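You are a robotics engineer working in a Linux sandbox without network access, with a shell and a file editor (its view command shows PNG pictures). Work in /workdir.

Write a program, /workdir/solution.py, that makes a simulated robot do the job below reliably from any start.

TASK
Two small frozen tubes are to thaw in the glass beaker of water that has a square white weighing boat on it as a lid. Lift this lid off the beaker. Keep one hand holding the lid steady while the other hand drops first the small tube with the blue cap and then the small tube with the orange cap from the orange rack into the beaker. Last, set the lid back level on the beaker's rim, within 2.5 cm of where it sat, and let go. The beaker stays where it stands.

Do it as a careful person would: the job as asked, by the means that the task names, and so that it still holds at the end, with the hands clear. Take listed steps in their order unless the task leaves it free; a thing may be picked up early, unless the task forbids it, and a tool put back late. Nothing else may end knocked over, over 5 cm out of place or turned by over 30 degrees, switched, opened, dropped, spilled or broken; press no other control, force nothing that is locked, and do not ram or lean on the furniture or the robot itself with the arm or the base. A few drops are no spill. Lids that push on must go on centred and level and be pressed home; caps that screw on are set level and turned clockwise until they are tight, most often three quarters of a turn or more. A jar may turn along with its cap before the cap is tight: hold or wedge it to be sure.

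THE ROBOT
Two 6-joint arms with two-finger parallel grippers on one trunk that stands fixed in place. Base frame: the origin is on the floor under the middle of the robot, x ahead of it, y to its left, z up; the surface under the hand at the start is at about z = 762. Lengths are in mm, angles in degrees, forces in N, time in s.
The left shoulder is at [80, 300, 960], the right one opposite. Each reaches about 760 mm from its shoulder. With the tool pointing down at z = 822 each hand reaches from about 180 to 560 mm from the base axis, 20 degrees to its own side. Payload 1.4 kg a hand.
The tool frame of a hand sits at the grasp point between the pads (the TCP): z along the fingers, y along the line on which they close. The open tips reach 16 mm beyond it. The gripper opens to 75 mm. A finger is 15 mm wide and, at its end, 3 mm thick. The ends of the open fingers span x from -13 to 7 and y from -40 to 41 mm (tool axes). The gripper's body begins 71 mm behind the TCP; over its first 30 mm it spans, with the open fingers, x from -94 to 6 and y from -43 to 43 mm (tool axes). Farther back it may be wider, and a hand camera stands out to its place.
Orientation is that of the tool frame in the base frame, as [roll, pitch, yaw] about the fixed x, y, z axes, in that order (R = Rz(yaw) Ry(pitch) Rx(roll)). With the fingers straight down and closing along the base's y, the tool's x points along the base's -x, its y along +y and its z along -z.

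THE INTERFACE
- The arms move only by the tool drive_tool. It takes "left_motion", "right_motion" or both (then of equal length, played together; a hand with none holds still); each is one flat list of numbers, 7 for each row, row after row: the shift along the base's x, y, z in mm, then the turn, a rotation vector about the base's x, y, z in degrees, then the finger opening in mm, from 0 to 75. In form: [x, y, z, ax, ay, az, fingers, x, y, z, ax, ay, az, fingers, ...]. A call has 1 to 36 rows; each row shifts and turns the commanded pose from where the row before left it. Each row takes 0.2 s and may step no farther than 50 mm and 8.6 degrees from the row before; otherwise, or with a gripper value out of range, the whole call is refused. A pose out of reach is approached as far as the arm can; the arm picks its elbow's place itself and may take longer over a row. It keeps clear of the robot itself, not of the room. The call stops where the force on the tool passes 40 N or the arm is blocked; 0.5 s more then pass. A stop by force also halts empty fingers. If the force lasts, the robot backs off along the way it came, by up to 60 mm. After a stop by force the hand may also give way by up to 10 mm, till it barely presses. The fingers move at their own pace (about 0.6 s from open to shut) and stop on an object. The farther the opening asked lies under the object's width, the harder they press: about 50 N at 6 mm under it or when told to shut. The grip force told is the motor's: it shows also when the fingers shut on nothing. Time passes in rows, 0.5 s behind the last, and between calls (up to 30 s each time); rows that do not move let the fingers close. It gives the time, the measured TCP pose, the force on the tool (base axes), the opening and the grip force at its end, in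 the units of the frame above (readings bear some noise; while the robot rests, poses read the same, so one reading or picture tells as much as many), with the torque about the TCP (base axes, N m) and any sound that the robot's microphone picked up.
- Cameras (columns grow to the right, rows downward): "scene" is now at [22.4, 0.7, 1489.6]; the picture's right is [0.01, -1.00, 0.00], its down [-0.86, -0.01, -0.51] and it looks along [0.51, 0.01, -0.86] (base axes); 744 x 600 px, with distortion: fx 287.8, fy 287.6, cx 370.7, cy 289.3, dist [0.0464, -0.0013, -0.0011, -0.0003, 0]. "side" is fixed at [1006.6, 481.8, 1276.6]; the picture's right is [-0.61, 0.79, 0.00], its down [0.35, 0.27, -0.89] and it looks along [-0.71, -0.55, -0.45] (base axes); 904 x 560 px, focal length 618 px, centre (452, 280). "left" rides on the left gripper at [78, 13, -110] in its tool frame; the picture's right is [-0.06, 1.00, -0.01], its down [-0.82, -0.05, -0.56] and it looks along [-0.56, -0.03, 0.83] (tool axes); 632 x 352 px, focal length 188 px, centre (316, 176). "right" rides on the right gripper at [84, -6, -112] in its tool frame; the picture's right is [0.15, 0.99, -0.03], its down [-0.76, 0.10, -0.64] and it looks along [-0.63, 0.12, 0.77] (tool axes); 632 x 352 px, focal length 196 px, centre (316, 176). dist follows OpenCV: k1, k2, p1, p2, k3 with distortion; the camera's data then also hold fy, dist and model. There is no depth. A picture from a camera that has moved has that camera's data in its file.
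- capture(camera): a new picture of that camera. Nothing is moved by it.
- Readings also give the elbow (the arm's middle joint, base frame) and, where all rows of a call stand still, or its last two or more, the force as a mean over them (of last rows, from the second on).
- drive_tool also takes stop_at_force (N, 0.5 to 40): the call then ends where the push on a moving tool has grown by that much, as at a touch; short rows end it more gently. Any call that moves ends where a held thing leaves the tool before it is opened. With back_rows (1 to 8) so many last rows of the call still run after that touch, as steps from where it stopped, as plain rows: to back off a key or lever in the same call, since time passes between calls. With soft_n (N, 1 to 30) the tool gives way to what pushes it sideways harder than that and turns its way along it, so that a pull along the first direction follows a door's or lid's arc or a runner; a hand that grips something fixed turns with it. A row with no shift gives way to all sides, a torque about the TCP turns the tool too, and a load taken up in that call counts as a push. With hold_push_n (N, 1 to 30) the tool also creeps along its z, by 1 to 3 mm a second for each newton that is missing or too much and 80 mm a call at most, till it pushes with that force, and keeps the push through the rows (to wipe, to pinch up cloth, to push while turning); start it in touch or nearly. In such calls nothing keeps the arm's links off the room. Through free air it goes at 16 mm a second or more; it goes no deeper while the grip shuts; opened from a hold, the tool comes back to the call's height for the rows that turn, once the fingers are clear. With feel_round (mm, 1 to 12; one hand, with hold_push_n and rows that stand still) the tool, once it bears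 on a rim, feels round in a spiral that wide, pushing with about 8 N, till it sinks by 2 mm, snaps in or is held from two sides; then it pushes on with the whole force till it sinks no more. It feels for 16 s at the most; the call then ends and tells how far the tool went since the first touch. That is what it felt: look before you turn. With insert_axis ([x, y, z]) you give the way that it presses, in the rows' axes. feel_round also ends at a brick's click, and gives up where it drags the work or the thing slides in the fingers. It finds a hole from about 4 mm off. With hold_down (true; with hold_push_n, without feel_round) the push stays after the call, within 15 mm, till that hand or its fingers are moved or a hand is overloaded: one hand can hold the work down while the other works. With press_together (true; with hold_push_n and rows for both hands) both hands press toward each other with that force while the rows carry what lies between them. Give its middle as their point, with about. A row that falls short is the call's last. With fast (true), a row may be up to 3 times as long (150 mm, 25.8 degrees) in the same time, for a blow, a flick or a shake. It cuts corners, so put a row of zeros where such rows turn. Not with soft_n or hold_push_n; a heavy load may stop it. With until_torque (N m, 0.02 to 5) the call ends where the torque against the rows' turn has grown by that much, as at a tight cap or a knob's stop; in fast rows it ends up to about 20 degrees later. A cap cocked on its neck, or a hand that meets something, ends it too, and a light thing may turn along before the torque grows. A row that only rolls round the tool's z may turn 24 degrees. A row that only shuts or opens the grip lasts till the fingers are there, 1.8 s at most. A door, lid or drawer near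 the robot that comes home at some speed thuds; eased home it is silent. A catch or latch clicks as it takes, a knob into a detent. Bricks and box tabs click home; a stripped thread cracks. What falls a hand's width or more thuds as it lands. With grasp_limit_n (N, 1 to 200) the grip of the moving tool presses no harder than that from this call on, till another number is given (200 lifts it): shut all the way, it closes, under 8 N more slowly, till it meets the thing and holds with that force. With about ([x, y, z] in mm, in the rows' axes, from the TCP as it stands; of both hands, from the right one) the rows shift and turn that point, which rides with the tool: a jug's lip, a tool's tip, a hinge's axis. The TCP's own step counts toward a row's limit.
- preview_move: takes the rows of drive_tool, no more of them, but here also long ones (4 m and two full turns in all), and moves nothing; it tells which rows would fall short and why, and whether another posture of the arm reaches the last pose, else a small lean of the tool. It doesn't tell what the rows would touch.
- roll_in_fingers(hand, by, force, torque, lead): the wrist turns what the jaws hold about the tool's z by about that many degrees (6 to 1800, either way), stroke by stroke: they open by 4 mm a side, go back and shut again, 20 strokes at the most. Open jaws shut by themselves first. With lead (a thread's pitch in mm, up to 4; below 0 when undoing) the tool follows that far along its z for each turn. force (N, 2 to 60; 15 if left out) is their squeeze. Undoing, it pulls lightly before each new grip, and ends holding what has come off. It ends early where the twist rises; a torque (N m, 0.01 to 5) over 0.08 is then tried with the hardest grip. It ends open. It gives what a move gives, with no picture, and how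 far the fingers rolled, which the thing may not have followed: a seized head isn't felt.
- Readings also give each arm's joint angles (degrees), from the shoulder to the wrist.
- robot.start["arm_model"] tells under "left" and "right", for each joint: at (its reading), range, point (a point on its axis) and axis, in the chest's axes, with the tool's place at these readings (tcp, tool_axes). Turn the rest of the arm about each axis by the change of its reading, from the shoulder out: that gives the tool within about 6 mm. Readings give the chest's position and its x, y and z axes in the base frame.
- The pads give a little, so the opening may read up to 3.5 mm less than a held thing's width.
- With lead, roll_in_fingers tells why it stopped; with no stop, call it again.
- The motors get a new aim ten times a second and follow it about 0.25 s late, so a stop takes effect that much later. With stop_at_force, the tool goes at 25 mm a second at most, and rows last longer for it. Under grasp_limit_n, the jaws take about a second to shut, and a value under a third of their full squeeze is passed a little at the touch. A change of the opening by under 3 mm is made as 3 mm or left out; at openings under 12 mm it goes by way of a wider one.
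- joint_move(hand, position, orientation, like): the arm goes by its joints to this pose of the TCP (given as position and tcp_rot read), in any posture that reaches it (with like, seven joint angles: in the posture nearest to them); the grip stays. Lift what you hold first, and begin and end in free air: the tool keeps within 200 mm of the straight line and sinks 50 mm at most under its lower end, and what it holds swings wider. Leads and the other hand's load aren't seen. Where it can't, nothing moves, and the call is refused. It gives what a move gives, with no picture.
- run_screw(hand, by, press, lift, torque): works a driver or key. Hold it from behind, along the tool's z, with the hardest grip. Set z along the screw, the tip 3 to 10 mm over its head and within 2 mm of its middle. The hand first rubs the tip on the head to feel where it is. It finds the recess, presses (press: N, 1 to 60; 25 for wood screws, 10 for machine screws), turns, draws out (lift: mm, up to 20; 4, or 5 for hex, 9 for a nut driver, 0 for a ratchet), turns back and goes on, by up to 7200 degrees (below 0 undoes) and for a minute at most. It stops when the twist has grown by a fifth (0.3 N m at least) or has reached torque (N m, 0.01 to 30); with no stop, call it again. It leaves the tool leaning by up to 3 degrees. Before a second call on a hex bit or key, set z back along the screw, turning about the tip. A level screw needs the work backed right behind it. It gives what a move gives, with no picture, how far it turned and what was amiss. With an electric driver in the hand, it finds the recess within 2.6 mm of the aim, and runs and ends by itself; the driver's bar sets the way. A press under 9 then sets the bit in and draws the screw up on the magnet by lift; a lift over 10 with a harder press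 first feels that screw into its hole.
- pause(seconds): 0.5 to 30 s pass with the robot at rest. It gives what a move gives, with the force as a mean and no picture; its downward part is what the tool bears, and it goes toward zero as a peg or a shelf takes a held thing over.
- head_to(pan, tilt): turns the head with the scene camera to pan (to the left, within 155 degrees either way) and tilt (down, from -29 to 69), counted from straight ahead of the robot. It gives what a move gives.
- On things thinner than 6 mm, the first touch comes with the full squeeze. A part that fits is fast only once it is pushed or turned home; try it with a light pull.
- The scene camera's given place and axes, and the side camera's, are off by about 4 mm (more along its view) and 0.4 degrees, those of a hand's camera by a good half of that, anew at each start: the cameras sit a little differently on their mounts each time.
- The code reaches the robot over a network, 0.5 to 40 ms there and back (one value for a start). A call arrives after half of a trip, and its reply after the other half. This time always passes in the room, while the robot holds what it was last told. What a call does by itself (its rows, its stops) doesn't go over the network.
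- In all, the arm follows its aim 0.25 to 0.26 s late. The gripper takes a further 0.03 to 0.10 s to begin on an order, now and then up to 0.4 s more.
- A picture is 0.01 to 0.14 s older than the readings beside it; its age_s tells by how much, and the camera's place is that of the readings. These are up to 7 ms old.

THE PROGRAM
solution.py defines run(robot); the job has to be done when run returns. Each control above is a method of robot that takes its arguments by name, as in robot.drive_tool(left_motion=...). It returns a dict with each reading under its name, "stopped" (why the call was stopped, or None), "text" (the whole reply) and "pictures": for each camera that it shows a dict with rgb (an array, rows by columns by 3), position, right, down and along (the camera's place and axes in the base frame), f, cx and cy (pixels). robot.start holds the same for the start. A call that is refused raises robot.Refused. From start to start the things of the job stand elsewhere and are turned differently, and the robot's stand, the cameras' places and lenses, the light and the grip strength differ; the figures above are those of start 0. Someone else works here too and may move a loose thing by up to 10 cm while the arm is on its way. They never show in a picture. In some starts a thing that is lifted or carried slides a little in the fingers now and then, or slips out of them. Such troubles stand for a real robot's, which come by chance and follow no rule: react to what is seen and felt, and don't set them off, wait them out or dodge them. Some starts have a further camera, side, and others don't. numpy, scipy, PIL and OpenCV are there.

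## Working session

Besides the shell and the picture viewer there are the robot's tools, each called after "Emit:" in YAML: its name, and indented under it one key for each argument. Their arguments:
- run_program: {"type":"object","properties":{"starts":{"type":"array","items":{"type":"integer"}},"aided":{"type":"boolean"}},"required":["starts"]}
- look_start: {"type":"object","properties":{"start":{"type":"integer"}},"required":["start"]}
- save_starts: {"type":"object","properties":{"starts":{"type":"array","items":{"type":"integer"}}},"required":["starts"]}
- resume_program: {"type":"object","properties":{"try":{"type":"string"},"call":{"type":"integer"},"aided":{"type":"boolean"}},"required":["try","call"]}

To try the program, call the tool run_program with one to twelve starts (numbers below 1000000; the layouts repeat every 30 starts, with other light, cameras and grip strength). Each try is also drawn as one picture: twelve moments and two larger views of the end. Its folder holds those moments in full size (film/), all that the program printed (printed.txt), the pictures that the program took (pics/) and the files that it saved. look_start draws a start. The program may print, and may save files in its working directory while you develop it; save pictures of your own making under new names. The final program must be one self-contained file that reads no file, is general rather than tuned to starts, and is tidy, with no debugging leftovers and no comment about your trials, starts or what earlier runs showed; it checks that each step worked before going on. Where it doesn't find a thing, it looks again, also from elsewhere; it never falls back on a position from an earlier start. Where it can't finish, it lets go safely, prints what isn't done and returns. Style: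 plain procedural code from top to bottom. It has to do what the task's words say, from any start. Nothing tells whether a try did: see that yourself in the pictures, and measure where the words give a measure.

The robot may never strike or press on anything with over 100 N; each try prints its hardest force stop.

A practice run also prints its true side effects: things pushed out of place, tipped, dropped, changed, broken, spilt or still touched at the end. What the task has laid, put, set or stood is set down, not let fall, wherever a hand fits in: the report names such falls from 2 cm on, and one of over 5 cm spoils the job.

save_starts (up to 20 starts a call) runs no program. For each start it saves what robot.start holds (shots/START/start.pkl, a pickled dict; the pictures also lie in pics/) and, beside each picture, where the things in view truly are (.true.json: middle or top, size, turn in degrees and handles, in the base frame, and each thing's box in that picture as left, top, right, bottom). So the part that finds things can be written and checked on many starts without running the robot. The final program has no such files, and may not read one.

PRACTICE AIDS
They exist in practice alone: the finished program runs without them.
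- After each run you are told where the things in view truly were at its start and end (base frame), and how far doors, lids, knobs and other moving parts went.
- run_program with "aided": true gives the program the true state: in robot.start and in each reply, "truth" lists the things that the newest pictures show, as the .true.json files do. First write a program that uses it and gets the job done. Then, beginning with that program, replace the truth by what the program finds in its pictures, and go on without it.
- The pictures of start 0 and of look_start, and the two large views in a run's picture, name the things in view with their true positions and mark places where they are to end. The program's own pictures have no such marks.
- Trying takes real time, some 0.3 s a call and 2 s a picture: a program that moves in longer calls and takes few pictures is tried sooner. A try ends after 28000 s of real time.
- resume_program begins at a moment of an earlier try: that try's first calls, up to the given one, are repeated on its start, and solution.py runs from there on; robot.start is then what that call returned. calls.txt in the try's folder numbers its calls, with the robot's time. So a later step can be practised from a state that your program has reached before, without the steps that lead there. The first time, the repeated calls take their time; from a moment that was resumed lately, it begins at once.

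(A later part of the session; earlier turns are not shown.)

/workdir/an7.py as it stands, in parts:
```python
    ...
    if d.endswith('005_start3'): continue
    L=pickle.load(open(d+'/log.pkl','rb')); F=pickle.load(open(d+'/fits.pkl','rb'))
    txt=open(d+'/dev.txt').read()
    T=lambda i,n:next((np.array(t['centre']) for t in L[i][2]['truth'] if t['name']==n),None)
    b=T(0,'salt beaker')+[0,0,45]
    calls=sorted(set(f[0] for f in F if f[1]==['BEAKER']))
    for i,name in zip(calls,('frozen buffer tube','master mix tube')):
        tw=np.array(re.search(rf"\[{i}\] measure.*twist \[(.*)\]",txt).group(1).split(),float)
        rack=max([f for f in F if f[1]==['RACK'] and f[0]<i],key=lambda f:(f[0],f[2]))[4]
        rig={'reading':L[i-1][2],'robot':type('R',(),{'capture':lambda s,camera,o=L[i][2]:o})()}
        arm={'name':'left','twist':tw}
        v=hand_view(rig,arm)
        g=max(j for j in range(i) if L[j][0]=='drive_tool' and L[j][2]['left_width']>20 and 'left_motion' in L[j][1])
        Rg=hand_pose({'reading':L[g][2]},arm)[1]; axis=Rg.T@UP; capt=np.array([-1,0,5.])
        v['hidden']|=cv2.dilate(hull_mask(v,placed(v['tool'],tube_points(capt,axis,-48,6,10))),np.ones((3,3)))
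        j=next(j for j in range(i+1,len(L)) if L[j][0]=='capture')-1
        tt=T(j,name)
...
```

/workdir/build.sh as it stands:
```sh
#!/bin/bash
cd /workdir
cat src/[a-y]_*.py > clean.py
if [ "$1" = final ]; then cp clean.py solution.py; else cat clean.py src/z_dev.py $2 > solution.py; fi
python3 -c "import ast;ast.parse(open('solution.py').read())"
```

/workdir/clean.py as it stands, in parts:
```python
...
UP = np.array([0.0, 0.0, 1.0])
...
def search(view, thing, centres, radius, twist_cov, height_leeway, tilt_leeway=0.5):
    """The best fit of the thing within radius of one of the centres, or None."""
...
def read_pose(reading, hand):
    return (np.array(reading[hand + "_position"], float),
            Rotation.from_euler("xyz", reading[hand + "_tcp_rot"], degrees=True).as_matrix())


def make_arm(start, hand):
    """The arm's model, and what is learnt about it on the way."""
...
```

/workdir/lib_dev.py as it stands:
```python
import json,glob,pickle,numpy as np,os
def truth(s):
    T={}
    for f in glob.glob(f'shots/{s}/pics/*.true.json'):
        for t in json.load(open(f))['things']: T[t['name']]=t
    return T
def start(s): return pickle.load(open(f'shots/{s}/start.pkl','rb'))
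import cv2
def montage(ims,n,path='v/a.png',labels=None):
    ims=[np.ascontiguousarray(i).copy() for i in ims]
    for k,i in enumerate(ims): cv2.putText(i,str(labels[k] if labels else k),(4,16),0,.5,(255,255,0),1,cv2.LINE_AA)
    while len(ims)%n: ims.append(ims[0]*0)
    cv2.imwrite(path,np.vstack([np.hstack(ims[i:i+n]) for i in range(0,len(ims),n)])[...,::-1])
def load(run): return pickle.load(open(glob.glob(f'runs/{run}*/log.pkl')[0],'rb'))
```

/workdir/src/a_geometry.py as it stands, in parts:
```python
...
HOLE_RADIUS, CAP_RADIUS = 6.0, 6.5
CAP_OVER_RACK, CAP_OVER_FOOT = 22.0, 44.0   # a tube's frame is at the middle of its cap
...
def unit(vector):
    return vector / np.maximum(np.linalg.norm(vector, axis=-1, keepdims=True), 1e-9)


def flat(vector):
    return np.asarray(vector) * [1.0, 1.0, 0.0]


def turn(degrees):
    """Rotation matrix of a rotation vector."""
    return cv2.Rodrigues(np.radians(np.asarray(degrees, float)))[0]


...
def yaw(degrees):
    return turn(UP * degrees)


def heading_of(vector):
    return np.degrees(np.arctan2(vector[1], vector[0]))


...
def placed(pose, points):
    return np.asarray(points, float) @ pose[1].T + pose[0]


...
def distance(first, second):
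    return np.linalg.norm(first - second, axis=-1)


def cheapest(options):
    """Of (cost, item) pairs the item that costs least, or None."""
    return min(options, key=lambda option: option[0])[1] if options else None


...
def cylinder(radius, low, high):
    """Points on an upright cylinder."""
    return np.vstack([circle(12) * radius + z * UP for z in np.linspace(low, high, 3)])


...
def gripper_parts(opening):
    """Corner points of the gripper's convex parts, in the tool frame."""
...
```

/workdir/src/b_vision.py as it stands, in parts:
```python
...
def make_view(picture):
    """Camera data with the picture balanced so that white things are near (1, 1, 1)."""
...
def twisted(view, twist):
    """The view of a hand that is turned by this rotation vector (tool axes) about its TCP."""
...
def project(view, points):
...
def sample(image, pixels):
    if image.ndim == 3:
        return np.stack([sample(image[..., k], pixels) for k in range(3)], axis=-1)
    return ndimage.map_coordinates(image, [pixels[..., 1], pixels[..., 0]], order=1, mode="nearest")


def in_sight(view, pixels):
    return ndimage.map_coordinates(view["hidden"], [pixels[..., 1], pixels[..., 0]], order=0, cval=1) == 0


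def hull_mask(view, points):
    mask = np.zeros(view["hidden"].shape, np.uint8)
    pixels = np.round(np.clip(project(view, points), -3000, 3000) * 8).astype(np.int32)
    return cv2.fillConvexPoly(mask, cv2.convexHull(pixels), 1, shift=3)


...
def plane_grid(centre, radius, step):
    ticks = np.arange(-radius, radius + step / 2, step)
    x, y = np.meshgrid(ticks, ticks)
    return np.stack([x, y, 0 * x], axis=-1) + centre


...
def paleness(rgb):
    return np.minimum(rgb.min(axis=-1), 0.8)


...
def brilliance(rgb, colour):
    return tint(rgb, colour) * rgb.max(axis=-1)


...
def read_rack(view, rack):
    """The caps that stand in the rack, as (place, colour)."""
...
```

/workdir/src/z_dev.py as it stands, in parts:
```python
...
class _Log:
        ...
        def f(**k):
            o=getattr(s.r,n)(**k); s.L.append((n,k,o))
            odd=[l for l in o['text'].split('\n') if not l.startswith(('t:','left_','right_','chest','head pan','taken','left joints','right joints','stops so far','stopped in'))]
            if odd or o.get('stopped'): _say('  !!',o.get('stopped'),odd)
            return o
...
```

View /workdir/v/a.png

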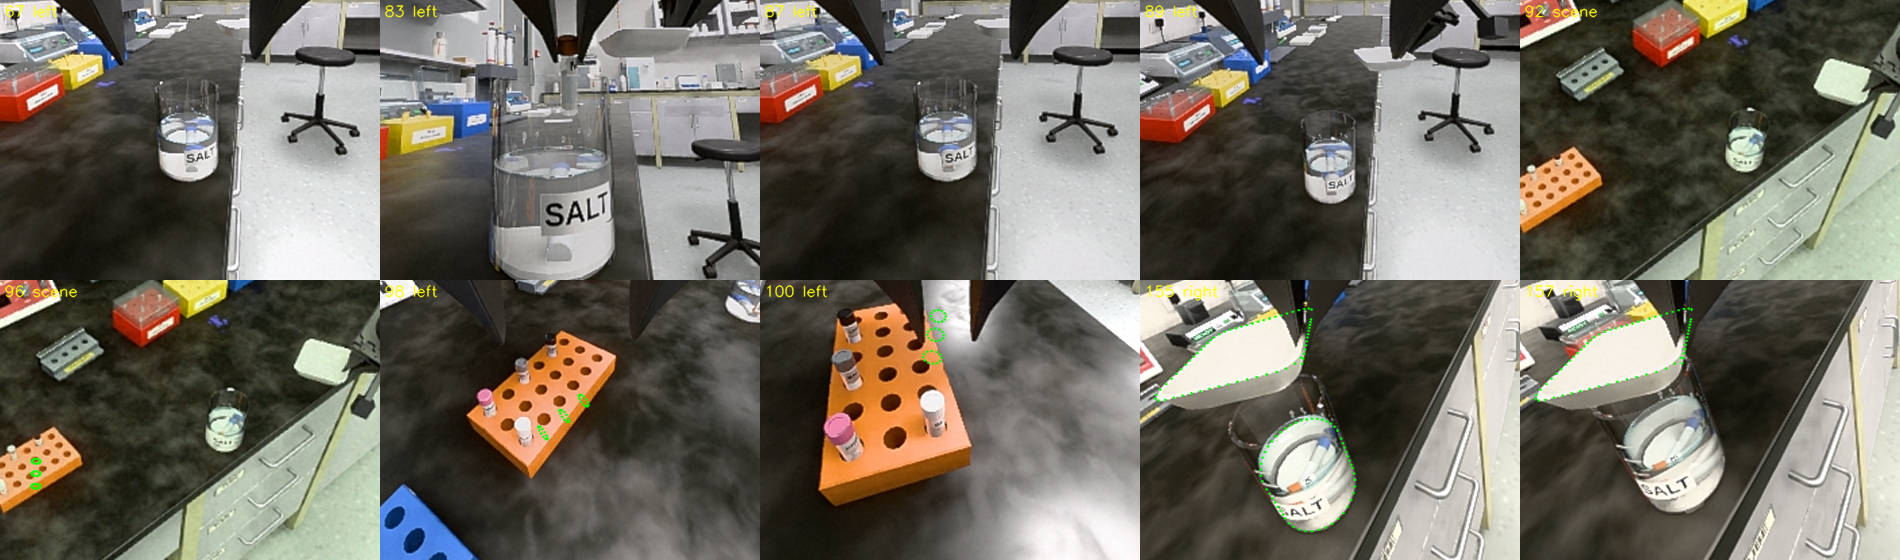

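```bash
cd /workdir && sed -n '/INJECT/,/in water/p' runs/009_start67/dev.txt | cut -c1-200; python3 - <<'P'
from lib_dev import *
for r in ('009_start67','009_start60'):
  L=load(r); last=None
  for i,(n,k,o) in enumerate(L):
    s=[ (t['name'][:6],t['centre'],t['tilt']) for t in o.get('truth',[]) if ('froz' in t['name'] or 'reagent' in t['name'])]
    if s!=last and i<60: print(i,n,s,o.get('left_wrist_force'))
    last=s
P
grep lying runs/009_start60/dev.txt; ls runs
```

```text
[28] INJECT left [627.1 75.9 843. ]
[31] SETBACK the left hand lost what it held []
[32] move left 55.1 to [609.7 90.8 912.6] p 35 err [-1.6 -0.7 2.6] w 0.0
[33] fingers left (75.0,) 74.9 0.1
[34] seen left rack [659. 72.6 784.8] y110 t0 88 tw [-2.1 0.1 1.8] [88, 61, 57, 17]
[34] caps [(60, 24, 0, 4), (60, -24, 0, 0), (12, -24, 5, 0), (-36, 24, 0, 74), (-36, -24, 0, 0)]
[35] move left 62.0 to [295. 349.9 1012. ] p 15 err [0.7 -0.9 0.3] w 74.9
[36] lying blue (array([556.8, 55.3, 794.5]), 84)
[36] lying blue (array([578.7, 58.5, 768.5]), 78)
[37] move left 68.8 to [550.6 57.1 891. ] p 25 err [0.8 0.4 0.3] w 74.9
[38] lying blue (array([590.1, 56.9, 766. ]), 78)
[39] move left 72.8 to [582.5 42.6 810.5] p 35 err [0.7 0.3 3. ] w 28.5
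[40] lying blue (array([585.6, 53.9, 766. ]), 84)
[41] move left 75.2 to [579.6 38.9 790.5] p 35 err [-0.5 -0.6 -1.9] w 28.5
[42] move left 77.4 to [579.6 38.9 772.5] p 35 err [0.9 -0.7 1. ] w 28.5
[43] !! stopped in row 1 (left hand): the force on the tool passed its limit at 40 N (the readings are from after the stop); the commanded pose is now the measured one []
[43] SETBACK stopped in row 1 (left hand): the force on the tool passed its limit at 40 N (the readings are from after the stop); the commanded pose is now the measured one []
[44] move left 82.1 to [593.5 97.5 927.5] p 32 err [-1. 0.2 -2.6] w 0.0
[45] fingers left (75.0,) 74.5 0.3
[46] seen left rack [659.6 73. 785.2] y110 t0 89 tw [-2.1 -0. 1.8] [89, 61, 61, 18]
[46] caps [(60, 24, 0, 3), (60, -24, 0, 0), (12, -24, 0, 0), (-36, 24, 0, 74), (-36, -24, 0, 0)]
[47] move left 88.8 to [295. 349.9 1012. ] p 15 err [-1.8 0.9 2.9] w 74.5
[48] lying blue (array([550.8, 53.8, 794.5]), 84)
[48] lying blue (array([560.7, 54. , 768.5]), 102)
[49] move left 95.6 to [541.2 53.1 891. ] p 22 err [-0.7 -0.1 0.2] w 74.5
[50] lying blue (array([572.1, 52.4, 766. ]), 102)
[51] move left 101.0 to [574.8 39.8 810. ] p 40 err [0.3 -1. 2.8] w 29.6
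[52] lying blue (array([569.1, 49.4, 766. ]), 108)
[53] move left 103.3 to [573.1 37.1 790. ] p 40 err [-1.5 0.7 -5.3] w 29.6
[54] move left 105.0 to [573.1 37.1 790. ] p 40 err [-2.7 1.6 -6.2] w 29.6
[55] move left 106.5 to [573.1 37.1 790. ] p 40 err [-3.9 1.9 -6.4] w 29.6
[56] move left 108.0 to [573.1 37.1 790. ] p 40 err [-1.9 1.8 -2.8] w 29.6
[57] move left 109.6 to [573.1 37.1 790. ] p 40 err [-0.4 1.4 -0.1] w 29.6
[58] move left 111.8 to [573.1 37.1 772. ] p 40 err [2.6 0.3 5. ] w 29.6
[59] fingers left (0.0,) 9.0 10.2
[60] move left 116.5 to [575.9 37.8 811.7] p 40 err [-2.3 1.4 -7.1] w 9.0
[61] move left 122.0 to [424. -117.6 954.5] p 32 err [0.4 1.9 0.4] w 9.0
[62] seen left beaker [468.8 -178.2 849.8] y-3 t0 83 tw [-2.1 -0. 1.8] [83, 30, 14]
[63] move left 124.5 to [469.8 -167.2 919.8] p 45 err [-0.7 0.8 -2.1] w 9.0
[64] move left 127.1 to [469.8 -167.2 874.9] p 45 err [-2. 1. -2.7] w 9.0
[66] fingers left (24.0,) 23.8 0.0
[67] move left 130.8 to [469.8 -167.2 919.8] p 45 err [-1.5 -0.1 -2.3] w 23.8
[68] move left 132.8 to [433. -136.4 924.8] p 32 err [-0.3 0.2 0.4] w 74.9
[69] in water blue True
0 start [('frozen', [638.0, 76.0, 778.0], 0)] [0.0, -1.2, 0.3]
7 drive_tool [('frozen', [638.0, 76.0, 778.0], 0), ('frozen', [638.0, 76.0, 802.0], 0), ('reagen', [665.0, 72.0, 767.0], 0)] [-0.1, -0.2, -0.2]
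18 drive_tool [('frozen', [638.0, 76.0, 778.0], 0)] [-0.6, 0.0, 0.0]
19 drive_tool [('frozen', [638.0, 76.0, 778.0], 0), ('frozen', [638.0, 76.0, 802.0], 0), ('reagen', [665.0, 72.0, 767.0], 0)] [0.7, 0.3, 0.7]
27 drive_tool [('frozen', [637.0, 74.0, 778.0], 1), ('frozen', [637.0, 73.0, 803.0], 1), ('reagen', [665.0, 72.0, 767.0], 0)] [4.5, -1.9, 0.0]
28 drive_tool [('frozen', [635.0, 75.0, 812.0], 1), ('frozen', [635.0, 74.0, 836.0], 1), ('reagen', [662.0, 72.0, 767.0], 0)] [0.5, -0.2, -2.2]
29 drive_tool [('frozen', [586.0, 35.0, 760.0], 89), ('reagen', [662.0, 72.0, 767.0], 0), ('frozen', [590.0, 59.0, 761.0], 89)] [-0.5, 0.3, -1.1]
30 drive_tool [('frozen', [587.0, 35.0, 760.0], 89), ('reagen', [662.0, 72.0, 767.0], 0), ('frozen', [591.0, 59.0, 760.0], 89)] [4.3, -1.3, -0.7]
35 drive_tool [('frozen', [587.0, 35.0, 760.0], 89)] [0.2, 0.2, 0.3]
37 drive_tool [('frozen', [587.0, 35.0, 760.0], 89), ('frozen', [591.0, 59.0, 760.0], 89), ('reagen', [662.0, 72.0, 767.0], 0)] [3.5, -1.0, 0.6]
42 drive_tool [('frozen', [586.0, 35.0, 760.0], 89), ('frozen', [589.0, 59.0, 760.0], 89), ('reagen', [662.0, 72.0, 767.0], 0)] [6.4, -2.1, 1.4]
43 drive_tool [('frozen', [586.0, 34.0, 760.0], 89), ('frozen', [584.0, 59.0, 760.0], 89), ('reagen', [662.0, 72.0, 767.0], 0)] [-0.5, -0.3, 0.1]
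44 drive_tool [('frozen', [580.0, 32.0, 760.0], 89), ('frozen', [573.0, 56.0, 760.0], 89), ('reagen', [662.0, 72.0, 767.0], 0)] [-1.2, 0.6, -1.1]
47 drive_tool [('frozen', [580.0, 32.0, 760.0], 89)] [0.2, 0.6, 1.5]
49 drive_tool [('frozen', [580.0, 32.0, 760.0], 89), ('frozen', [573.0, 56.0, 760.0], 89), ('reagen', [662.0, 72.0, 767.0], 0)] [-8.4, 3.9, -2.3]
59 drive_tool [('frozen', [581.0, 32.0, 760.0], 89), ('frozen', [573.0, 56.0, 761.0], 89), ('reagen', [662.0, 72.0, 767.0], 0)] [-0.6, -0.4, 0.0]
0 start [('frozen', [640.0, 209.0, 786.0], 0), ('frozen', [640.0, 209.0, 810.0], 0)] [-0.7, 0.5, 0.0]
1 drive_tool [('frozen', [640.0, 209.0, 786.0], 0)] [-1.8, -1.3, -0.7]
2 drive_tool [('frozen', [640.0, 209.0, 786.0], 0), ('frozen', [640.0, 209.0, 810.0], 0)] [-0.9, -1.1, -0.4]
7 drive_tool [('frozen', [640.0, 209.0, 786.0], 0)] [-1.4, -1.0, 1.2]
19 drive_tool [('frozen', [640.0, 209.0, 786.0], 0), ('frozen', [640.0, 209.0, 810.0], 0), ('reagen', [665.0, 199.0, 775.0], 0)] [-5.0, 0.6, -0.3]
30 drive_tool [('frozen', [640.0, 211.0, 786.0], 1), ('frozen', [640.0, 211.0, 810.0], 1), ('reagen', [665.0, 199.0, 775.0], 0)] [0.9, -0.6, 0.6]
31 drive_tool [('frozen', [638.0, 211.0, 821.0], 1), ('frozen', [638.0, 212.0, 846.0], 1), ('reagen', [663.0, 200.0, 775.0], 0)] [6.8, -0.5, -0.9]
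32 drive_tool [('frozen', [540.0, 42.0, 901.0], 1), ('frozen', [540.0, 42.0, 925.0], 1), ('reagen', [663.0, 200.0, 775.0], 0)] [-8.7, 5.2, -2.7]
33 drive_tool [('frozen', [572.0, 39.0, 768.0], 89), ('frozen', [595.0, 32.0, 768.0], 89), ('reagen', [663.0, 200.0, 775.0], 0)] [-0.3, 1.3, 0.7]
34 drive_tool [('frozen', [572.0, 39.0, 768.0], 89), ('frozen', [596.0, 32.0, 768.0], 89), ('reagen', [663.0, 200.0, 775.0], 0)] [-2.9, 1.2, 0.7]
35 drive_tool [('frozen', [572.0, 39.0, 768.0], 89), ('frozen', [596.0, 32.0, 768.0], 89)] [-1.8, 1.5, -2.0]
36 drive_tool [('frozen', [572.0, 39.0, 768.0], 89), ('reagen', [663.0, 200.0, 775.0], 0)] [3.0, 0.6, 0.4]
39 drive_tool [('frozen', [572.0, 39.0, 768.0], 89)] [1.4, 1.5, 2.7]
41 drive_tool [('frozen', [572.0, 39.0, 768.0], 89), ('frozen', [596.0, 32.0, 768.0], 89), ('reagen', [663.0, 200.0, 775.0], 0)] [7.8, -3.9, 2.3]
49 drive_tool [('frozen', [573.0, 41.0, 768.0], 89), ('frozen', [596.0, 35.0, 768.0], 89), ('reagen', [663.0, 200.0, 775.0], 0)] [-0.9, 1.0, 0.5]
50 drive_tool [('frozen', [572.0, 42.0, 799.0], 90), ('frozen', [595.0, 35.0, 800.0], 90), ('reagen', [663.0, 200.0, 775.0], 0)] [5.1, -3.4, -0.7]
51 drive_tool [('frozen', [446.0, -122.0, 929.0], 80), ('frozen', [461.0, -141.0, 933.0], 80)] [4.5, -3.8, 1.6]
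53 drive_tool [('frozen', [523.0, -210.0, 910.0], 57), ('frozen', [536.0, -227.0, 923.0], 57)] [-10.9, 11.2, -1.6]
54 drive_tool [('frozen', [524.0, -211.0, 859.0], 58), ('frozen', [537.0, -227.0, 872.0], 58)] [4.1, -5.0, -1.0]
56 drive_tool [('frozen', [523.0, -211.0, 772.0], 89), ('frozen', [536.0, -232.0, 772.0], 89)] [-3.3, 2.9, -0.4]
[40] lying blue None
[40] lying blue (array([589.4, 31.1, 768.5]), -18)
[42] lying blue (array([599.1, 32. , 775.8]), -18)
[44] lying blue (array([599.1, 30.5, 775.8]), -12)
002_start0
003_start1
003_start2
004_start9
005_start0
005_start1
005_start16
005_start18
005_start2
005_start3
005_start5
005_start8
006_start10
006_start11
006_start12
006_start13
006_start14
006_start15
006_start17
006_start19
006_start3
006_start4
006_start6
006_start7
007_start31
007_start37
007_start38
007_start46
008_start1235
008_start303
008_start31
008_start38
008_start4512
008_start5416
008_start70009
008_start900018
009_start60
009_start65
009_start67
009_start68
009_start79
```

```bash
cd /workdir && sed -n 38,48p runs/009_start67/calls.txt | cut -c1-200; cat runs/009_start67/printed.txt; python3 - <<'P'
from lib_dev import *
L=load('009_start67')
for i in (41,42,43,57,58,59):
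    n,k,o=L[i]; print(i,o['t'],o['left_position'],o['left_tcp_rot'],o['left_wrist_force'],o['left_torque'],o['left_width'],o['left_gripper_force'],o['left_joint angles'])
print(L[43][2]['text'])
P
cat > solution.py <<'P'
import numpy as np
def run(robot):
    def show(tag,o): print(tag,o['t'],o['left_position'],o['left_tcp_rot'],o['left_wrist_force'],o['left_torque'],o['left_width'],o['left_gripper_force'],o['stopped'],[t['centre'] for t in o.get('truth',[]) if 'froz' in t['name']])
    show('start',robot.start)
    robot.capture(camera='left')
    for w in (24,20,16,12,0):
        show(w,robot.drive_tool(left_motion=[0,0,0,0,0,0,w]*3,grasp_limit_n=15))
        robot.capture(camera='left')
P
```

```text
38 68.8 s capture
39 72.8 s drive_tool
40 72.8 s capture
41 75.2 s drive_tool
42 77.4 s drive_tool
43 78.1 s drive_tool
44 82.1 s drive_tool
45 83.6 s drive_tool
46 83.7 s capture
47 88.8 s drive_tool
48 88.8 s capture
Setback: the left hand lost what it held
Setback: stopped in row 1 (left hand): the force on the tool passed its limit at 40 N (the readings are from after the stop); the commanded pose is now the measured one
Done: both tubes are in the beaker, and the lid is back on it.
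41 75.2 [579.1, 38.3, 788.6] [-176.6, 35.0, 131.3] [6.5, -2.5, -1.5] [-0.04, 0.02, -0.06] 28.5 0.1 [23.4, 61.2, 0.0, 59.5, 28.1, 72.6, -21.5]
42 77.4 [580.5, 38.2, 773.5] [-176.7, 35.2, 131.3] [6.4, -2.1, 1.4] [0.03, -0.06, -0.03] 28.5 0.0 [23.4, 62.9, 0.0, 60.0, 25.8, 72.7, -21.5]
43 78.1 [581.0, 38.2, 774.2] [-176.7, 35.3, 131.4] [-0.5, -0.3, 0.1] [-0.02, -0.01, 0.01] 25.4 0.0 [23.3, 62.8, 0.0, 60.0, 25.8, 72.6, -21.5]
57 109.6 [572.7, 38.5, 789.9] [-176.3, 39.8, 110.4] [6.1, -1.4, 0.1] [0.05, 0.11, 0.0] 29.6 0.0 [20.9, 63.6, 0.0, 55.1, 35.3, 58.5, -42.6]
58 111.8 [575.7, 37.4, 777.0] [-176.9, 40.2, 110.1] [6.0, -2.0, -0.4] [0.02, 0.05, -0.02] 29.6 0.2 [20.9, 65.0, 0.0, 55.5, 32.8, 58.5, -42.5]
59 114.1 [575.9, 37.8, 776.7] [-176.8, 40.2, 110.2] [-0.6, -0.4, 0.0] [0.01, -0.02, -0.05] 9.0 10.2 [20.8, 65.1, 0.0, 55.5, 32.8, 58.5, -42.5]
t: 78.1
left_position: [581.0, 38.2, 774.2]
left_tcp_rot: [-176.7, 35.3, 131.4]
left_wrist_force: [-0.5, -0.3, 0.1]
left_mean force: [3.17, -0.23, 3.55]
left_torque: [-0.02, -0.01, 0.01]
left_width: 25.4
left_gripper_force: 0.0
left_joint angles: [23.3, 62.8, 0.0, 60.0, 25.8, 72.6, -21.5]
left_elbow: [294.0, 198.9, 1081.0]
right_position: [440.6, -351.9, 897.0]
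right_tcp_rot: [157.2, 5.4, 114.2]
right_wrist_force: [-0.2, 0.7, -0.1]
right_mean force: [-0.97, 0.0, -0.7]
right_torque: [0.02, -0.04, -0.05]
right_width: 2.3
right_gripper_force: 19.3
right_joint angles: [-17.5, 15.1, 0.0, 110.0, 34.1, 78.9, 49.3]
right_elbow: [145.1, -326.9, 1215.0]
left joints allow a turn about the tool's z of: [90.0, -140.0]
chest position: [0.2, 0.0, 959.8]
chest axes: [[1.0, 0.0, 0.0], [0.0, 1.0, 0.0], [0.0, 0.0, 1.0]]
head pan, tilt: [0.1, 54.1]
stops so far: 1, the hardest at 40 N
stopped in row 1 (left hand): the force on the tool passed its limit at 40 N (the readings are from after the stop); the commanded pose is now the measured one
```

Emit:
resume_program:
  try: "009_start67"
  call: 42
  aided: true

```text
start 67: the program ran to its end; ended at 85 s after 11 calls; force stops 0; side effects: enzyme tube is still touched; boat s1 is still touched; picture: runs/010_start67/film.png
truly, at the start (base frame, mm): weighing boat middle [470.0, -175.0, 854.0], turned 52.0 degrees; frozen buffer tube middle [638.0, 76.0, 778.0], turned -150.0 degrees; salt beaker middle [470.0, -175.0, 799.0], turned 52.0 degrees; master mix tube middle [653.0, 30.0, 778.0], turned 128.0 degrees; dna tube cap middle [609.0, 350.0, 802.0], turned -107.0 degrees; library tube cap middle [615.0, 302.0, 802.0], turned -63.0 degrees; cell suspension tube cap middle [622.0, 255.0, 802.0], turned -69.0 degrees; library tube middle [615.0, 302.0, 778.0], turned -63.0 degrees; cell suspension tube middle [622.0, 255.0, 778.0], turned -69.0 degrees; sample rack middle [641.0, 294.0, 767.0], turned -82.0 degrees; water blank tube cap middle [623.0, 121.0, 802.0], turned -97.0 degrees; digest tube cap middle [670.0, 262.0, 802.0], turned -105.0 degrees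; water blank tube middle [623.0, 121.0, 778.0], turned -97.0 degrees
truly, at the end (base frame, mm): weighing boat middle [474.0, -334.0, 882.0], turned 31.0 degrees; frozen buffer tube middle [582.0, 42.0, 760.0], turned -139.0 degrees; salt beaker middle [470.0, -175.0, 799.0], turned 52.0 degrees; master mix tube middle [650.0, 30.0, 778.0], turned 128.0 degrees; frozen buffer tube cap middle [567.0, 61.0, 760.0], turned -139.0 degrees; master mix tube cap middle [650.0, 30.0, 802.0], turned 128.0 degrees; reagent rack middle [662.0, 72.0, 767.0], turned -72.0 degrees; water blank tube middle [620.0, 121.0, 778.0], turned -97.0 degrees; water blank tube cap middle [620.0, 121.0, 802.0], turned -97.0 degrees; light balance tube middle [681.0, 91.0, 778.0], turned -89.0 degrees; blue ladder tube middle [696.0, 45.0, 778.0], turned -95.0 degrees; light balance tube cap middle [681.0, 91.0, 802.0], turned -89.0 degrees; blue ladder tube cap middle [696.0, 45.0, 802.0], turned -95.0 degrees; primer tube middle [666.0, 136.0, 778.0], turned -83.0 degrees; primer tube cap middle [666.0, 136.0, 802.0], turned -83.0 degrees; cell suspension tube middle [622.0, 255.0, 778.0], turned -69.0 degrees
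truly, parts that move: small tip box lid turns from 0 (shut) to 115 (open) degrees: -0 at the start, -0 to -0 on the way, -0 at the end; top tube drawer slides from 0 (shut) to 440 (open) mm: 0 at the start, 0 to 0 on the way, 0 at the end; medium tip box lid turns from 0 (shut) to 115 (open) degrees: 105.1 at the start, 105.1 to 105.1 on the way, 105.1 at the end
start 77.4 [580.4, 38.0, 773.5] [-176.7, 35.2, 131.3] [6.7, -2.1, 0.8] [0.03, -0.05, -0.01] 28.5 0.1 None [[586.0, 35.0, 760.0], [589.0, 59.0, 760.0]]
24 78.8 [580.6, 38.3, 773.3] [-176.8, 35.2, 131.3] [-0.1, -0.2, 0.0] [0.06, -0.05, -0.04] 25.4 0.1 None [[586.0, 34.0, 760.0], [586.0, 59.0, 761.0]]
20 80.2 [580.7, 38.3, 773.7] [-176.7, 35.3, 131.3] [2.1, -0.4, 0.5] [0.01, -0.01, -0.01] 19.9 0.1 None [[579.0, 40.0, 760.0], [557.0, 50.0, 760.0]]
16 81.8 [580.4, 38.5, 773.2] [-176.8, 35.2, 131.3] [-0.7, -0.2, 1.1] [0.1, -0.01, 0.04] 17.2 0.1 None [[584.0, 43.0, 760.0], [570.0, 63.0, 760.0]]
12 83.2 [580.4, 38.3, 773.3] [-176.8, 35.2, 131.3] [1.5, -0.6, 0.7] [0.01, -0.01, -0.02] 12.5 0.1 None [[583.0, 42.0, 760.0], [570.0, 63.0, 760.0]]
0 84.6 [580.2, 38.1, 773.4] [-176.7, 35.2, 131.4] [1.5, -0.6, 0.0] [0.06, 0.02, -0.02] 9.4 32.2 None [[582.0, 42.0, 760.0], [567.0, 61.0, 760.0]]
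```

```bash
cd /workdir && ./build.sh && cat > t_water.py <<'P'
from lib_dev import *
from clean import *
import re
for d in sorted(glob.glob('runs/00[789]*')):
    L=pickle.load(open(d+'/log.pkl','rb')); T=open(d+'/dev.txt').read()
    m=re.search(r'\[(\d+)\] in water',T)
    if not m: continue
    o=L[int(m.group(1))-1][2]
    b=np.array(re.findall(r'seen right lid \[([^\]]*)\]',T)[3].split(),float)-[0,0,90]
    arm=make_arm(L[0][2],'right'); p=read_pose(o,'right')
    loc=arm['camera'][1]@((b-p[0])@p[1]-arm['camera'][0])
    print(d[5:],(loc[:2]/loc[2]/arm['field']).round(2),round(loc[2]))
P
python3 t_water.py
```

```text
007_start31 [-0.04 -2.98] 80
007_start37 [ 0.33 -1.72] 138
007_start38 [ 0.52 -1.34] 148
007_start46 [ 0.32 -0.9 ] 211
008_start1235 [ 0.31 -1.37] 158
008_start303 [ 0.36 -0.58] 266
008_start31 [-0.05 -3.08] 76
008_start38 [ 0.5  -1.41] 146
008_start4512 [ 0.43 -1.1 ] 173
008_start5416 [ 0.45 -0.82] 215
008_start70009 [ 0.85 -2.07] 105
008_start900018 [ 0.43 -1.26] 169
009_start60 [ 0.4  -1.32] 160
009_start65 [ 0.34 -1.05] 172
009_start67 [ 0.35 -1.51] 146
009_start68 [ 0.69 -1.85] 112
009_start79 [ 0.66 -1.78] 108
```

```bash
cd /workdir && python3 - <<'P'
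import re
def sub(path,old,new):
    s=open(path).read(); assert s.count(old)==1,(path,old,s.count(old)); open(path,'w').write(s.replace(old,new))
def func(path,name,new):
    s=open(path).read(); m=re.search(r'^def %s\(.*?(?=^\S|\Z)'%name,s[s.index('def %s('%name):].replace('\n','\n',1),re.S|re.M)
    a=s.index('def %s('%name); m=re.search(r'\n\n\n(?=\S)|\n*\Z',s[a:]); open(path,'w').write(s[:a]+new.strip('\n')+s[a+m.start():])
open('ed.py','w').write('''import re
def sub(path,old,new):
    path='src/'+path; s=open(path).read(); assert s.count(old)==1,(path,old,s.count(old)); open(path,'w').write(s.replace(old,new))
def func(path,name,new):
    path='src/'+path; s=open(path).read()
    a=s.index('def %s('%name); m=re.search(r'\\n\\n\\n(?=\\S)|\\n*\\Z',s[a:]); open(path,'w').write(s[:a]+new.strip('\\n')+s[a+m.start():])
A,B,C,D,E,F='a_geometry.py','b_vision.py','c_motion.py','d_looking.py','e_planning.py','f_job.py'
''')
P
cp -r src src_v2
python3 - <<'P'
from ed import *
func(B,'lying_tube','''
def mean_over(image, area):
    return cv2.filter2D(image, -1, area / area.sum())


def lying_tube(view, colour, centre, radius):
    """The pose of a tube that lies at the height of centre and within radius of it, or None."""
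    grid, patch = plane_grid(centre, radius + 48, 1.5), plane_grid(np.zeros(3), 48, 1.5)
    pixels = project(view, grid)
    rgb, visible = sample(view["rgb"], pixels), in_sight(view, pixels)
    coloured, pale, options = brilliance(rgb, colour) * visible, paleness(rgb), []
    for heading in range(0, 360, 6):
        along, across, _ = np.moveaxis(patch @ yaw(heading), -1, 0)
        cap = mean_over(coloured, (np.abs(along) < 4) & (np.abs(across) < 5))
        left, body, right = ((np.abs(along + 24) < 18) & (np.abs(across - out) < 3.5) for out in (11, 0, -11))
        contrast = mean_over(pale * visible, body) - np.maximum(mean_over(pale, left), mean_over(pale, right))
        score = cap * contrast * (cap > 0.1) * (contrast > 0.02) * (distance(grid, centre) < radius)
        if score.max() > 0:
            place = grid[np.unravel_index(score.argmax(), score.shape)]
            options.append((-score.max(), (place, yaw(heading) @ turn([0, 90, 0]), cap.flat[score.argmax()], contrast.flat[score.argmax()])))
    return cheapest(options)
''')
P
./build.sh; cat > t_lying.py <<'P'
from lib_dev import *
from clean import *
import re,sys
np.set_printoptions(precision=1,suppress=True)
for d in sorted(sum([glob.glob('runs/'+a+'*') for a in sys.argv[1:]],[])):
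    L=pickle.load(open(d+'/log.pkl','rb')); T=open(d+'/dev.txt').read(); tw=None; prev=None
    over=[make_view(o['pictures']['scene']) for n,k,o in L if n=='capture' and k['camera']=='scene'][2]
    for l in T.split('\n'):
        m=re.match(r'\[\d+\] seen left rack.*tw \[([^\]]*)\]',l)
        if m: tw=np.array(m.group(1).split(),float)
        m=re.match(r'\[(\d+)\] lying (\w+) \(array\(\[([^\]]*)\]',l)
        if not m: continue
        i=int(m.group(1)); c=m.group(2); p=np.array(eval(m.group(3))); n,k,o=L[i]
        v=make_view(o['pictures'][k['camera']])
        if k['camera']=='left':
            v['tool']=read_pose(L[i-1][2],'left')
            for part in gripper_parts(L[i-1][2]['left_width']): v['hidden']|=hull_mask(v,placed(v['tool'],part))
            v=twisted(v,tw)
        else:
            changed = cv2.blur(np.abs(v["rgb"] - over["rgb"]).max(axis=2), (2, 2)) > 0.15
            v["hidden"] = 1 - cv2.dilate(changed.astype(np.uint8), np.ones((7, 7)))
        r=lying_tube(v,c,p,50)
        tr=[np.array(t['centre']) for t in sorted(o['truth'],key=lambda t:t['name']) if t['name'].startswith('frozen' if c=='blue' else 'master')]
        s=''
        if r and len(tr)==2:
            cap=tr[0]+unit(tr[1]-tr[0])*20; ray=unit(r[0]-v['position']); ax=r[1][:,2]; a=ray@ax
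            s=f"err {r[0]-cap} corr {r[0]-ax*6*a/np.sqrt(1-a*a)-cap} head {heading_of(ax):.0f} {heading_of(tr[1]-tr[0]):.0f}"
        print(d[5:],i,k['camera'],c,r and (round(float(r[2]),2),round(float(r[3]),2)),s)
P
python3 t_lying.py 009
```

```text
009_start60 40 scene blue (0.61, 0.71) 
009_start60 42 left blue (0.53, 0.75) err [ 7.4 -1.9  7.8] corr [ 2.5 -0.3  7.8] head -18 -16
009_start60 44 left blue (0.49, 0.74) err [ 7.4 -3.4  7.8] corr [ 0.3 -1.9  7.8] head -12 -16
009_start67 36 scene blue (0.53, 0.67) 
009_start67 36 scene blue (0.55, 0.64) 
009_start67 38 left blue (0.87, 0.69) err [-0.7  1.7  6. ] corr [-0.5  2.4  6. ] head 78 81
009_start67 40 left blue (0.78, 0.63) err [-3.7 -1.3  6. ] corr [-2.8  2.7  6. ] head 78 81
009_start67 48 scene blue (0.64, 0.65) 
009_start67 48 scene blue (0.65, 0.65) 
009_start67 50 left blue (0.81, 0.71) err [-4.3  0.7  6. ] corr [-5.1  3.2  6. ] head 108 106
009_start67 52 left blue (0.78, 0.55) err [-5.8 -0.8  6. ] corr [-8.5  7.6  6. ] head 108 106
009_start79 37 scene blue (0.72, 0.63) err [ 1.4  1.7 12.5] corr [-2.2  3.8 12.5] head -30 -30
009_start79 39 left blue (0.64, 0.69) err [ 9.8 -8.4  2.7] corr [ 3.7 -3.9  2.7] head -36 -30
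009_start79 41 left blue (0.42, 0.59) err [15.8 -8.4  2.7] corr [ 2.2 -0.5  2.7] head -30 -30
009_start79 50 scene blue (0.72, 0.64) err [ 1.4  3.3 12.5] corr [-3.2  4.3 12.5] head -12 -15
009_start79 52 left blue (0.59, 0.67) err [11.3 -5.3  2.7] corr [ 4.9 -3.1  2.7] head -18 -15
009_start79 54 left blue (0.42, 0.58) err [17.3 -6.8  2.7] corr [ 4.5 -2.6  2.7] head -18 -15
009_start79 96 scene orange (0.38, 0.28) err [-95.  304.3  24.5] corr [-98.7 302.1  24.5] head -150 115
009_start79 98 left orange (0.53, 0.32) 
009_start79 100 left orange (0.55, 0.28) 
009_start79 105 scene orange (0.42, 0.24) err [-60.5 328.3  24.5] corr [-63.7 325.4  24.5] head 42 115
009_start79 107 left orange (0.51, 0.33) 
009_start79 109 left orange (0.58, 0.28) 
009_start79 114 scene orange (0.38, 0.27) err [-95.  304.3  24.5] corr [-98.7 302.1  24.5] head -150 115
009_start79 116 left orange (0.48, 0.34) 
009_start79 120 scene orange (0.41, 0.3) err [-44.  278.8  24.5] corr [-45.2 280.1  24.5] head -48 115
009_start79 122 left orange (0.45, 0.35) err [-56.6 262.7  14.7] corr [-58.1 265.3  14.7] head -60 115
009_start79 124 left orange (0.53, 0.36) 
009_start79 129 scene orange (0.38, 0.27) err [-95.  304.3  24.5] corr [-98.7 302.1  24.5] head -150 115
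009_start79 131 left orange (0.46, 0.35) 
009_start79 135 scene orange (0.38, 0.27) err [-95.  304.3  24.5] corr [-98.7 302.1  24.5] head -150 115
009_start79 137 left orange (0.51, 0.32) 
009_start79 139 left orange (0.61, 0.27) 
009_start79 148 scene orange (0.54, 0.28) err [-114.5  311.8   24.5] corr [-117.4  309.2   24.5] head -138 115
009_start79 148 scene orange (0.45, 0.33) err [-76.3 300.8  -1.5] corr [-77.7 302.1  -1.5] head 138 115
009_start79 150 left orange (0.46, 0.36) 
009_start79 152 left orange (0.56, 0.3) 
```

```bash
cd /workdir && cat > t_false.py <<'P'
from lib_dev import *
from clean import *
import re,sys
np.set_printoptions(precision=1,suppress=True)
for d in sorted(glob.glob('runs/00[789]*')):
    L=pickle.load(open(d+'/log.pkl','rb')); T=open(d+'/dev.txt').read()
    m=re.search(r'\[(\d+)\] survey rack \[([^\]]*)\]',T); v=make_view(L[int(m.group(1))][2]['pictures']['scene']); p=np.array(m.group(2).split(),float)
    out=[lying_tube(v,c,p+dz*UP,100) for c in ('orange','blue') for dz in (6.5,-20)]
    m=re.findall(r'\[(\d+)\] seen left rack \[([^\]]*)\].*tw \[([^\]]*)\].*\n.*caps',T)[-1]; i=int(m[0])
    v=make_view(L[i][2]['pictures']['left']); v['tool']=read_pose(L[i-1][2],'left'); v=twisted(v,np.array(m[2].split(),float)); p=np.array(m[1].split(),float)
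    out+=[lying_tube(v,c,p+dz*UP,100) for c in ('orange','blue') for dz in (6.5,-20)]
    print(d[5:],[r and (int(100*r[2]),int(100*r[3])) for r in out])
P
python3 t_false.py
```

```text
007_start31 [(61, 35), (61, 36), (67, 10), (69, 11), (70, 41), (69, 41), None, None]
007_start37 [(81, 47), (81, 47), (49, 28), (52, 28), (80, 67), (83, 58), None, None]
007_start38 [(50, 43), (57, 37), (58, 20), (60, 21), (58, 50), (58, 47), None, None]
007_start46 [(73, 49), (70, 48), (66, 25), (70, 24), (64, 53), (68, 50), None, None]
008_start1235 [(50, 42), (50, 42), (67, 17), (68, 17), (55, 45), (55, 40), None, None]
008_start303 [(71, 46), (70, 47), (35, 26), (37, 26), (60, 62), (77, 43), None, None]
008_start31 [(61, 35), (61, 36), (67, 10), (69, 11), (69, 45), (69, 42), None, None]
008_start38 [(51, 44), (51, 45), (62, 20), (64, 20), (55, 48), (55, 46), None, None]
008_start4512 [(50, 39), (50, 39), (68, 20), (62, 21), (46, 46), (44, 46), None, None]
008_start5416 [(51, 46), (52, 44), (54, 23), (55, 23), (55, 46), (60, 45), None, None]
008_start70009 [(59, 40), (60, 40), (82, 14), (83, 16), (58, 49), (58, 47), None, None]
008_start900018 [(60, 41), (60, 41), (66, 22), (68, 21), (62, 49), (61, 46), (11, 15), None]
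009_start60 [(64, 50), (61, 50), (59, 23), (61, 24), (60, 47), (60, 49), None, None]
009_start65 [(68, 42), (68, 43), (66, 20), (67, 21), (88, 51), (85, 52), None, None]
009_start67 [(62, 39), (61, 40), (48, 21), (48, 23), (76, 61), (75, 61), None, None]
009_start68 [(58, 42), (58, 42), (63, 25), (63, 25), (54, 52), (53, 50), None, None]
009_start79 [(51, 30), (46, 32), (85, 16), (85, 16), (55, 30), (51, 33), None, None]
```

```bash
cd /workdir && python3 - <<'P'
s=open('t_false.py').read()
s=s[:s.index("    m=re.search(r'\\[(\\d+)\\] survey rack")]+'''
    F=pickle.load(open(d+'/fits.pkl','rb'))
    def best(i): return max([f for f in F if f[0]==i and f[1]==['RACK']],key=lambda f:f[2])[4]
    ms=re.findall(r'\\[(\\d+)\\] seen left rack \\[([^\\]]*)\\].*tw \\[([^\\]]*)\\].*\\n.*caps',T); m=ms[-1]; i=int(m[0])
    v=make_view(L[i][2]['pictures']['left']); v['tool']=read_pose(L[i-1][2],'left'); v=twisted(v,np.array(m[2].split(),float)); rack=best(i)
    caps=[c for c,_ in read_rack(v,rack)]
    for cap in caps: v['hidden']|=hull_mask(v,cap+cylinder(CAP_RADIUS+2,-CAP_OVER_RACK-3,7))
    out=[lying_tube(v,c,rack[0]+dz*UP,100) for c in ('orange',) for dz in (6.5,-20)]
    j=int(re.search(r'\\[(\\d+)\\] survey rack',T).group(1)); off=best(int(ms[0][0]))[0]-best(j)[0]
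    v=make_view(L[j][2]['pictures']['scene'])
    for cap in caps: v['hidden']|=hull_mask(v,cap-off+cylinder(CAP_RADIUS+2,-CAP_OVER_RACK-3,7))
    out+=[lying_tube(v,c,rack[0]-off+dz*UP,100) for c in ('orange','blue') for dz in (6.5,-20)]
    print(d[5:],len(caps),[r and (int(100*r[2]),int(100*r[3])) for r in out])
'''
open('t_false.py','w').write(s)
P
python3 t_false.py
```

```text
007_start31 5 [(53, 32), (53, 32), (55, 25), (57, 24), (67, 9), (70, 9)]
007_start37 5 [(81, 5), (75, 8), (76, 34), (78, 32), (49, 27), (53, 28)]
007_start38 5 [(57, 26), (54, 27), (62, 24), (61, 24), (58, 20), (60, 21)]
007_start46 5 [(68, 15), (69, 15), (75, 31), (74, 30), (68, 24), (66, 25)]
008_start1235 5 [(55, 21), (46, 26), (55, 21), (53, 21), (66, 17), (68, 17)]
008_start303 5 [(64, 9), (67, 13), (69, 27), (72, 25), (35, 23), (35, 25)]
008_start31 5 [(68, 24), (63, 24), (56, 24), (57, 24), (68, 9), (69, 9)]
008_start38 5 [(56, 27), (52, 28), (63, 24), (63, 24), (59, 17), (60, 18)]
008_start4512 6 [(44, 29), (40, 32), (60, 25), (59, 25), (64, 20), (67, 20)]
008_start5416 5 [(61, 19), (62, 19), (56, 25), (55, 25), (53, 23), (55, 23)]
008_start70009 5 [(51, 31), (48, 32), (62, 24), (62, 24), (79, 15), (84, 15)]
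008_start900018 5 [(73, 20), (72, 20), (62, 25), (61, 25), (65, 23), (67, 22)]
009_start60 5 [(60, 19), (60, 20), (64, 27), (64, 27), (58, 23), (62, 24)]
009_start65 5 [(72, 20), (73, 20), (62, 23), (63, 23), (65, 20), (66, 21)]
009_start67 5 [(74, 16), (67, 17), (61, 26), (61, 25), (46, 21), (49, 23)]
009_start68 5 [(54, 27), (51, 29), (60, 26), (61, 25), (58, 21), (62, 21)]
009_start79 4 [(55, 30), (53, 29), (52, 29), (47, 32), (82, 16), (83, 17)]
```

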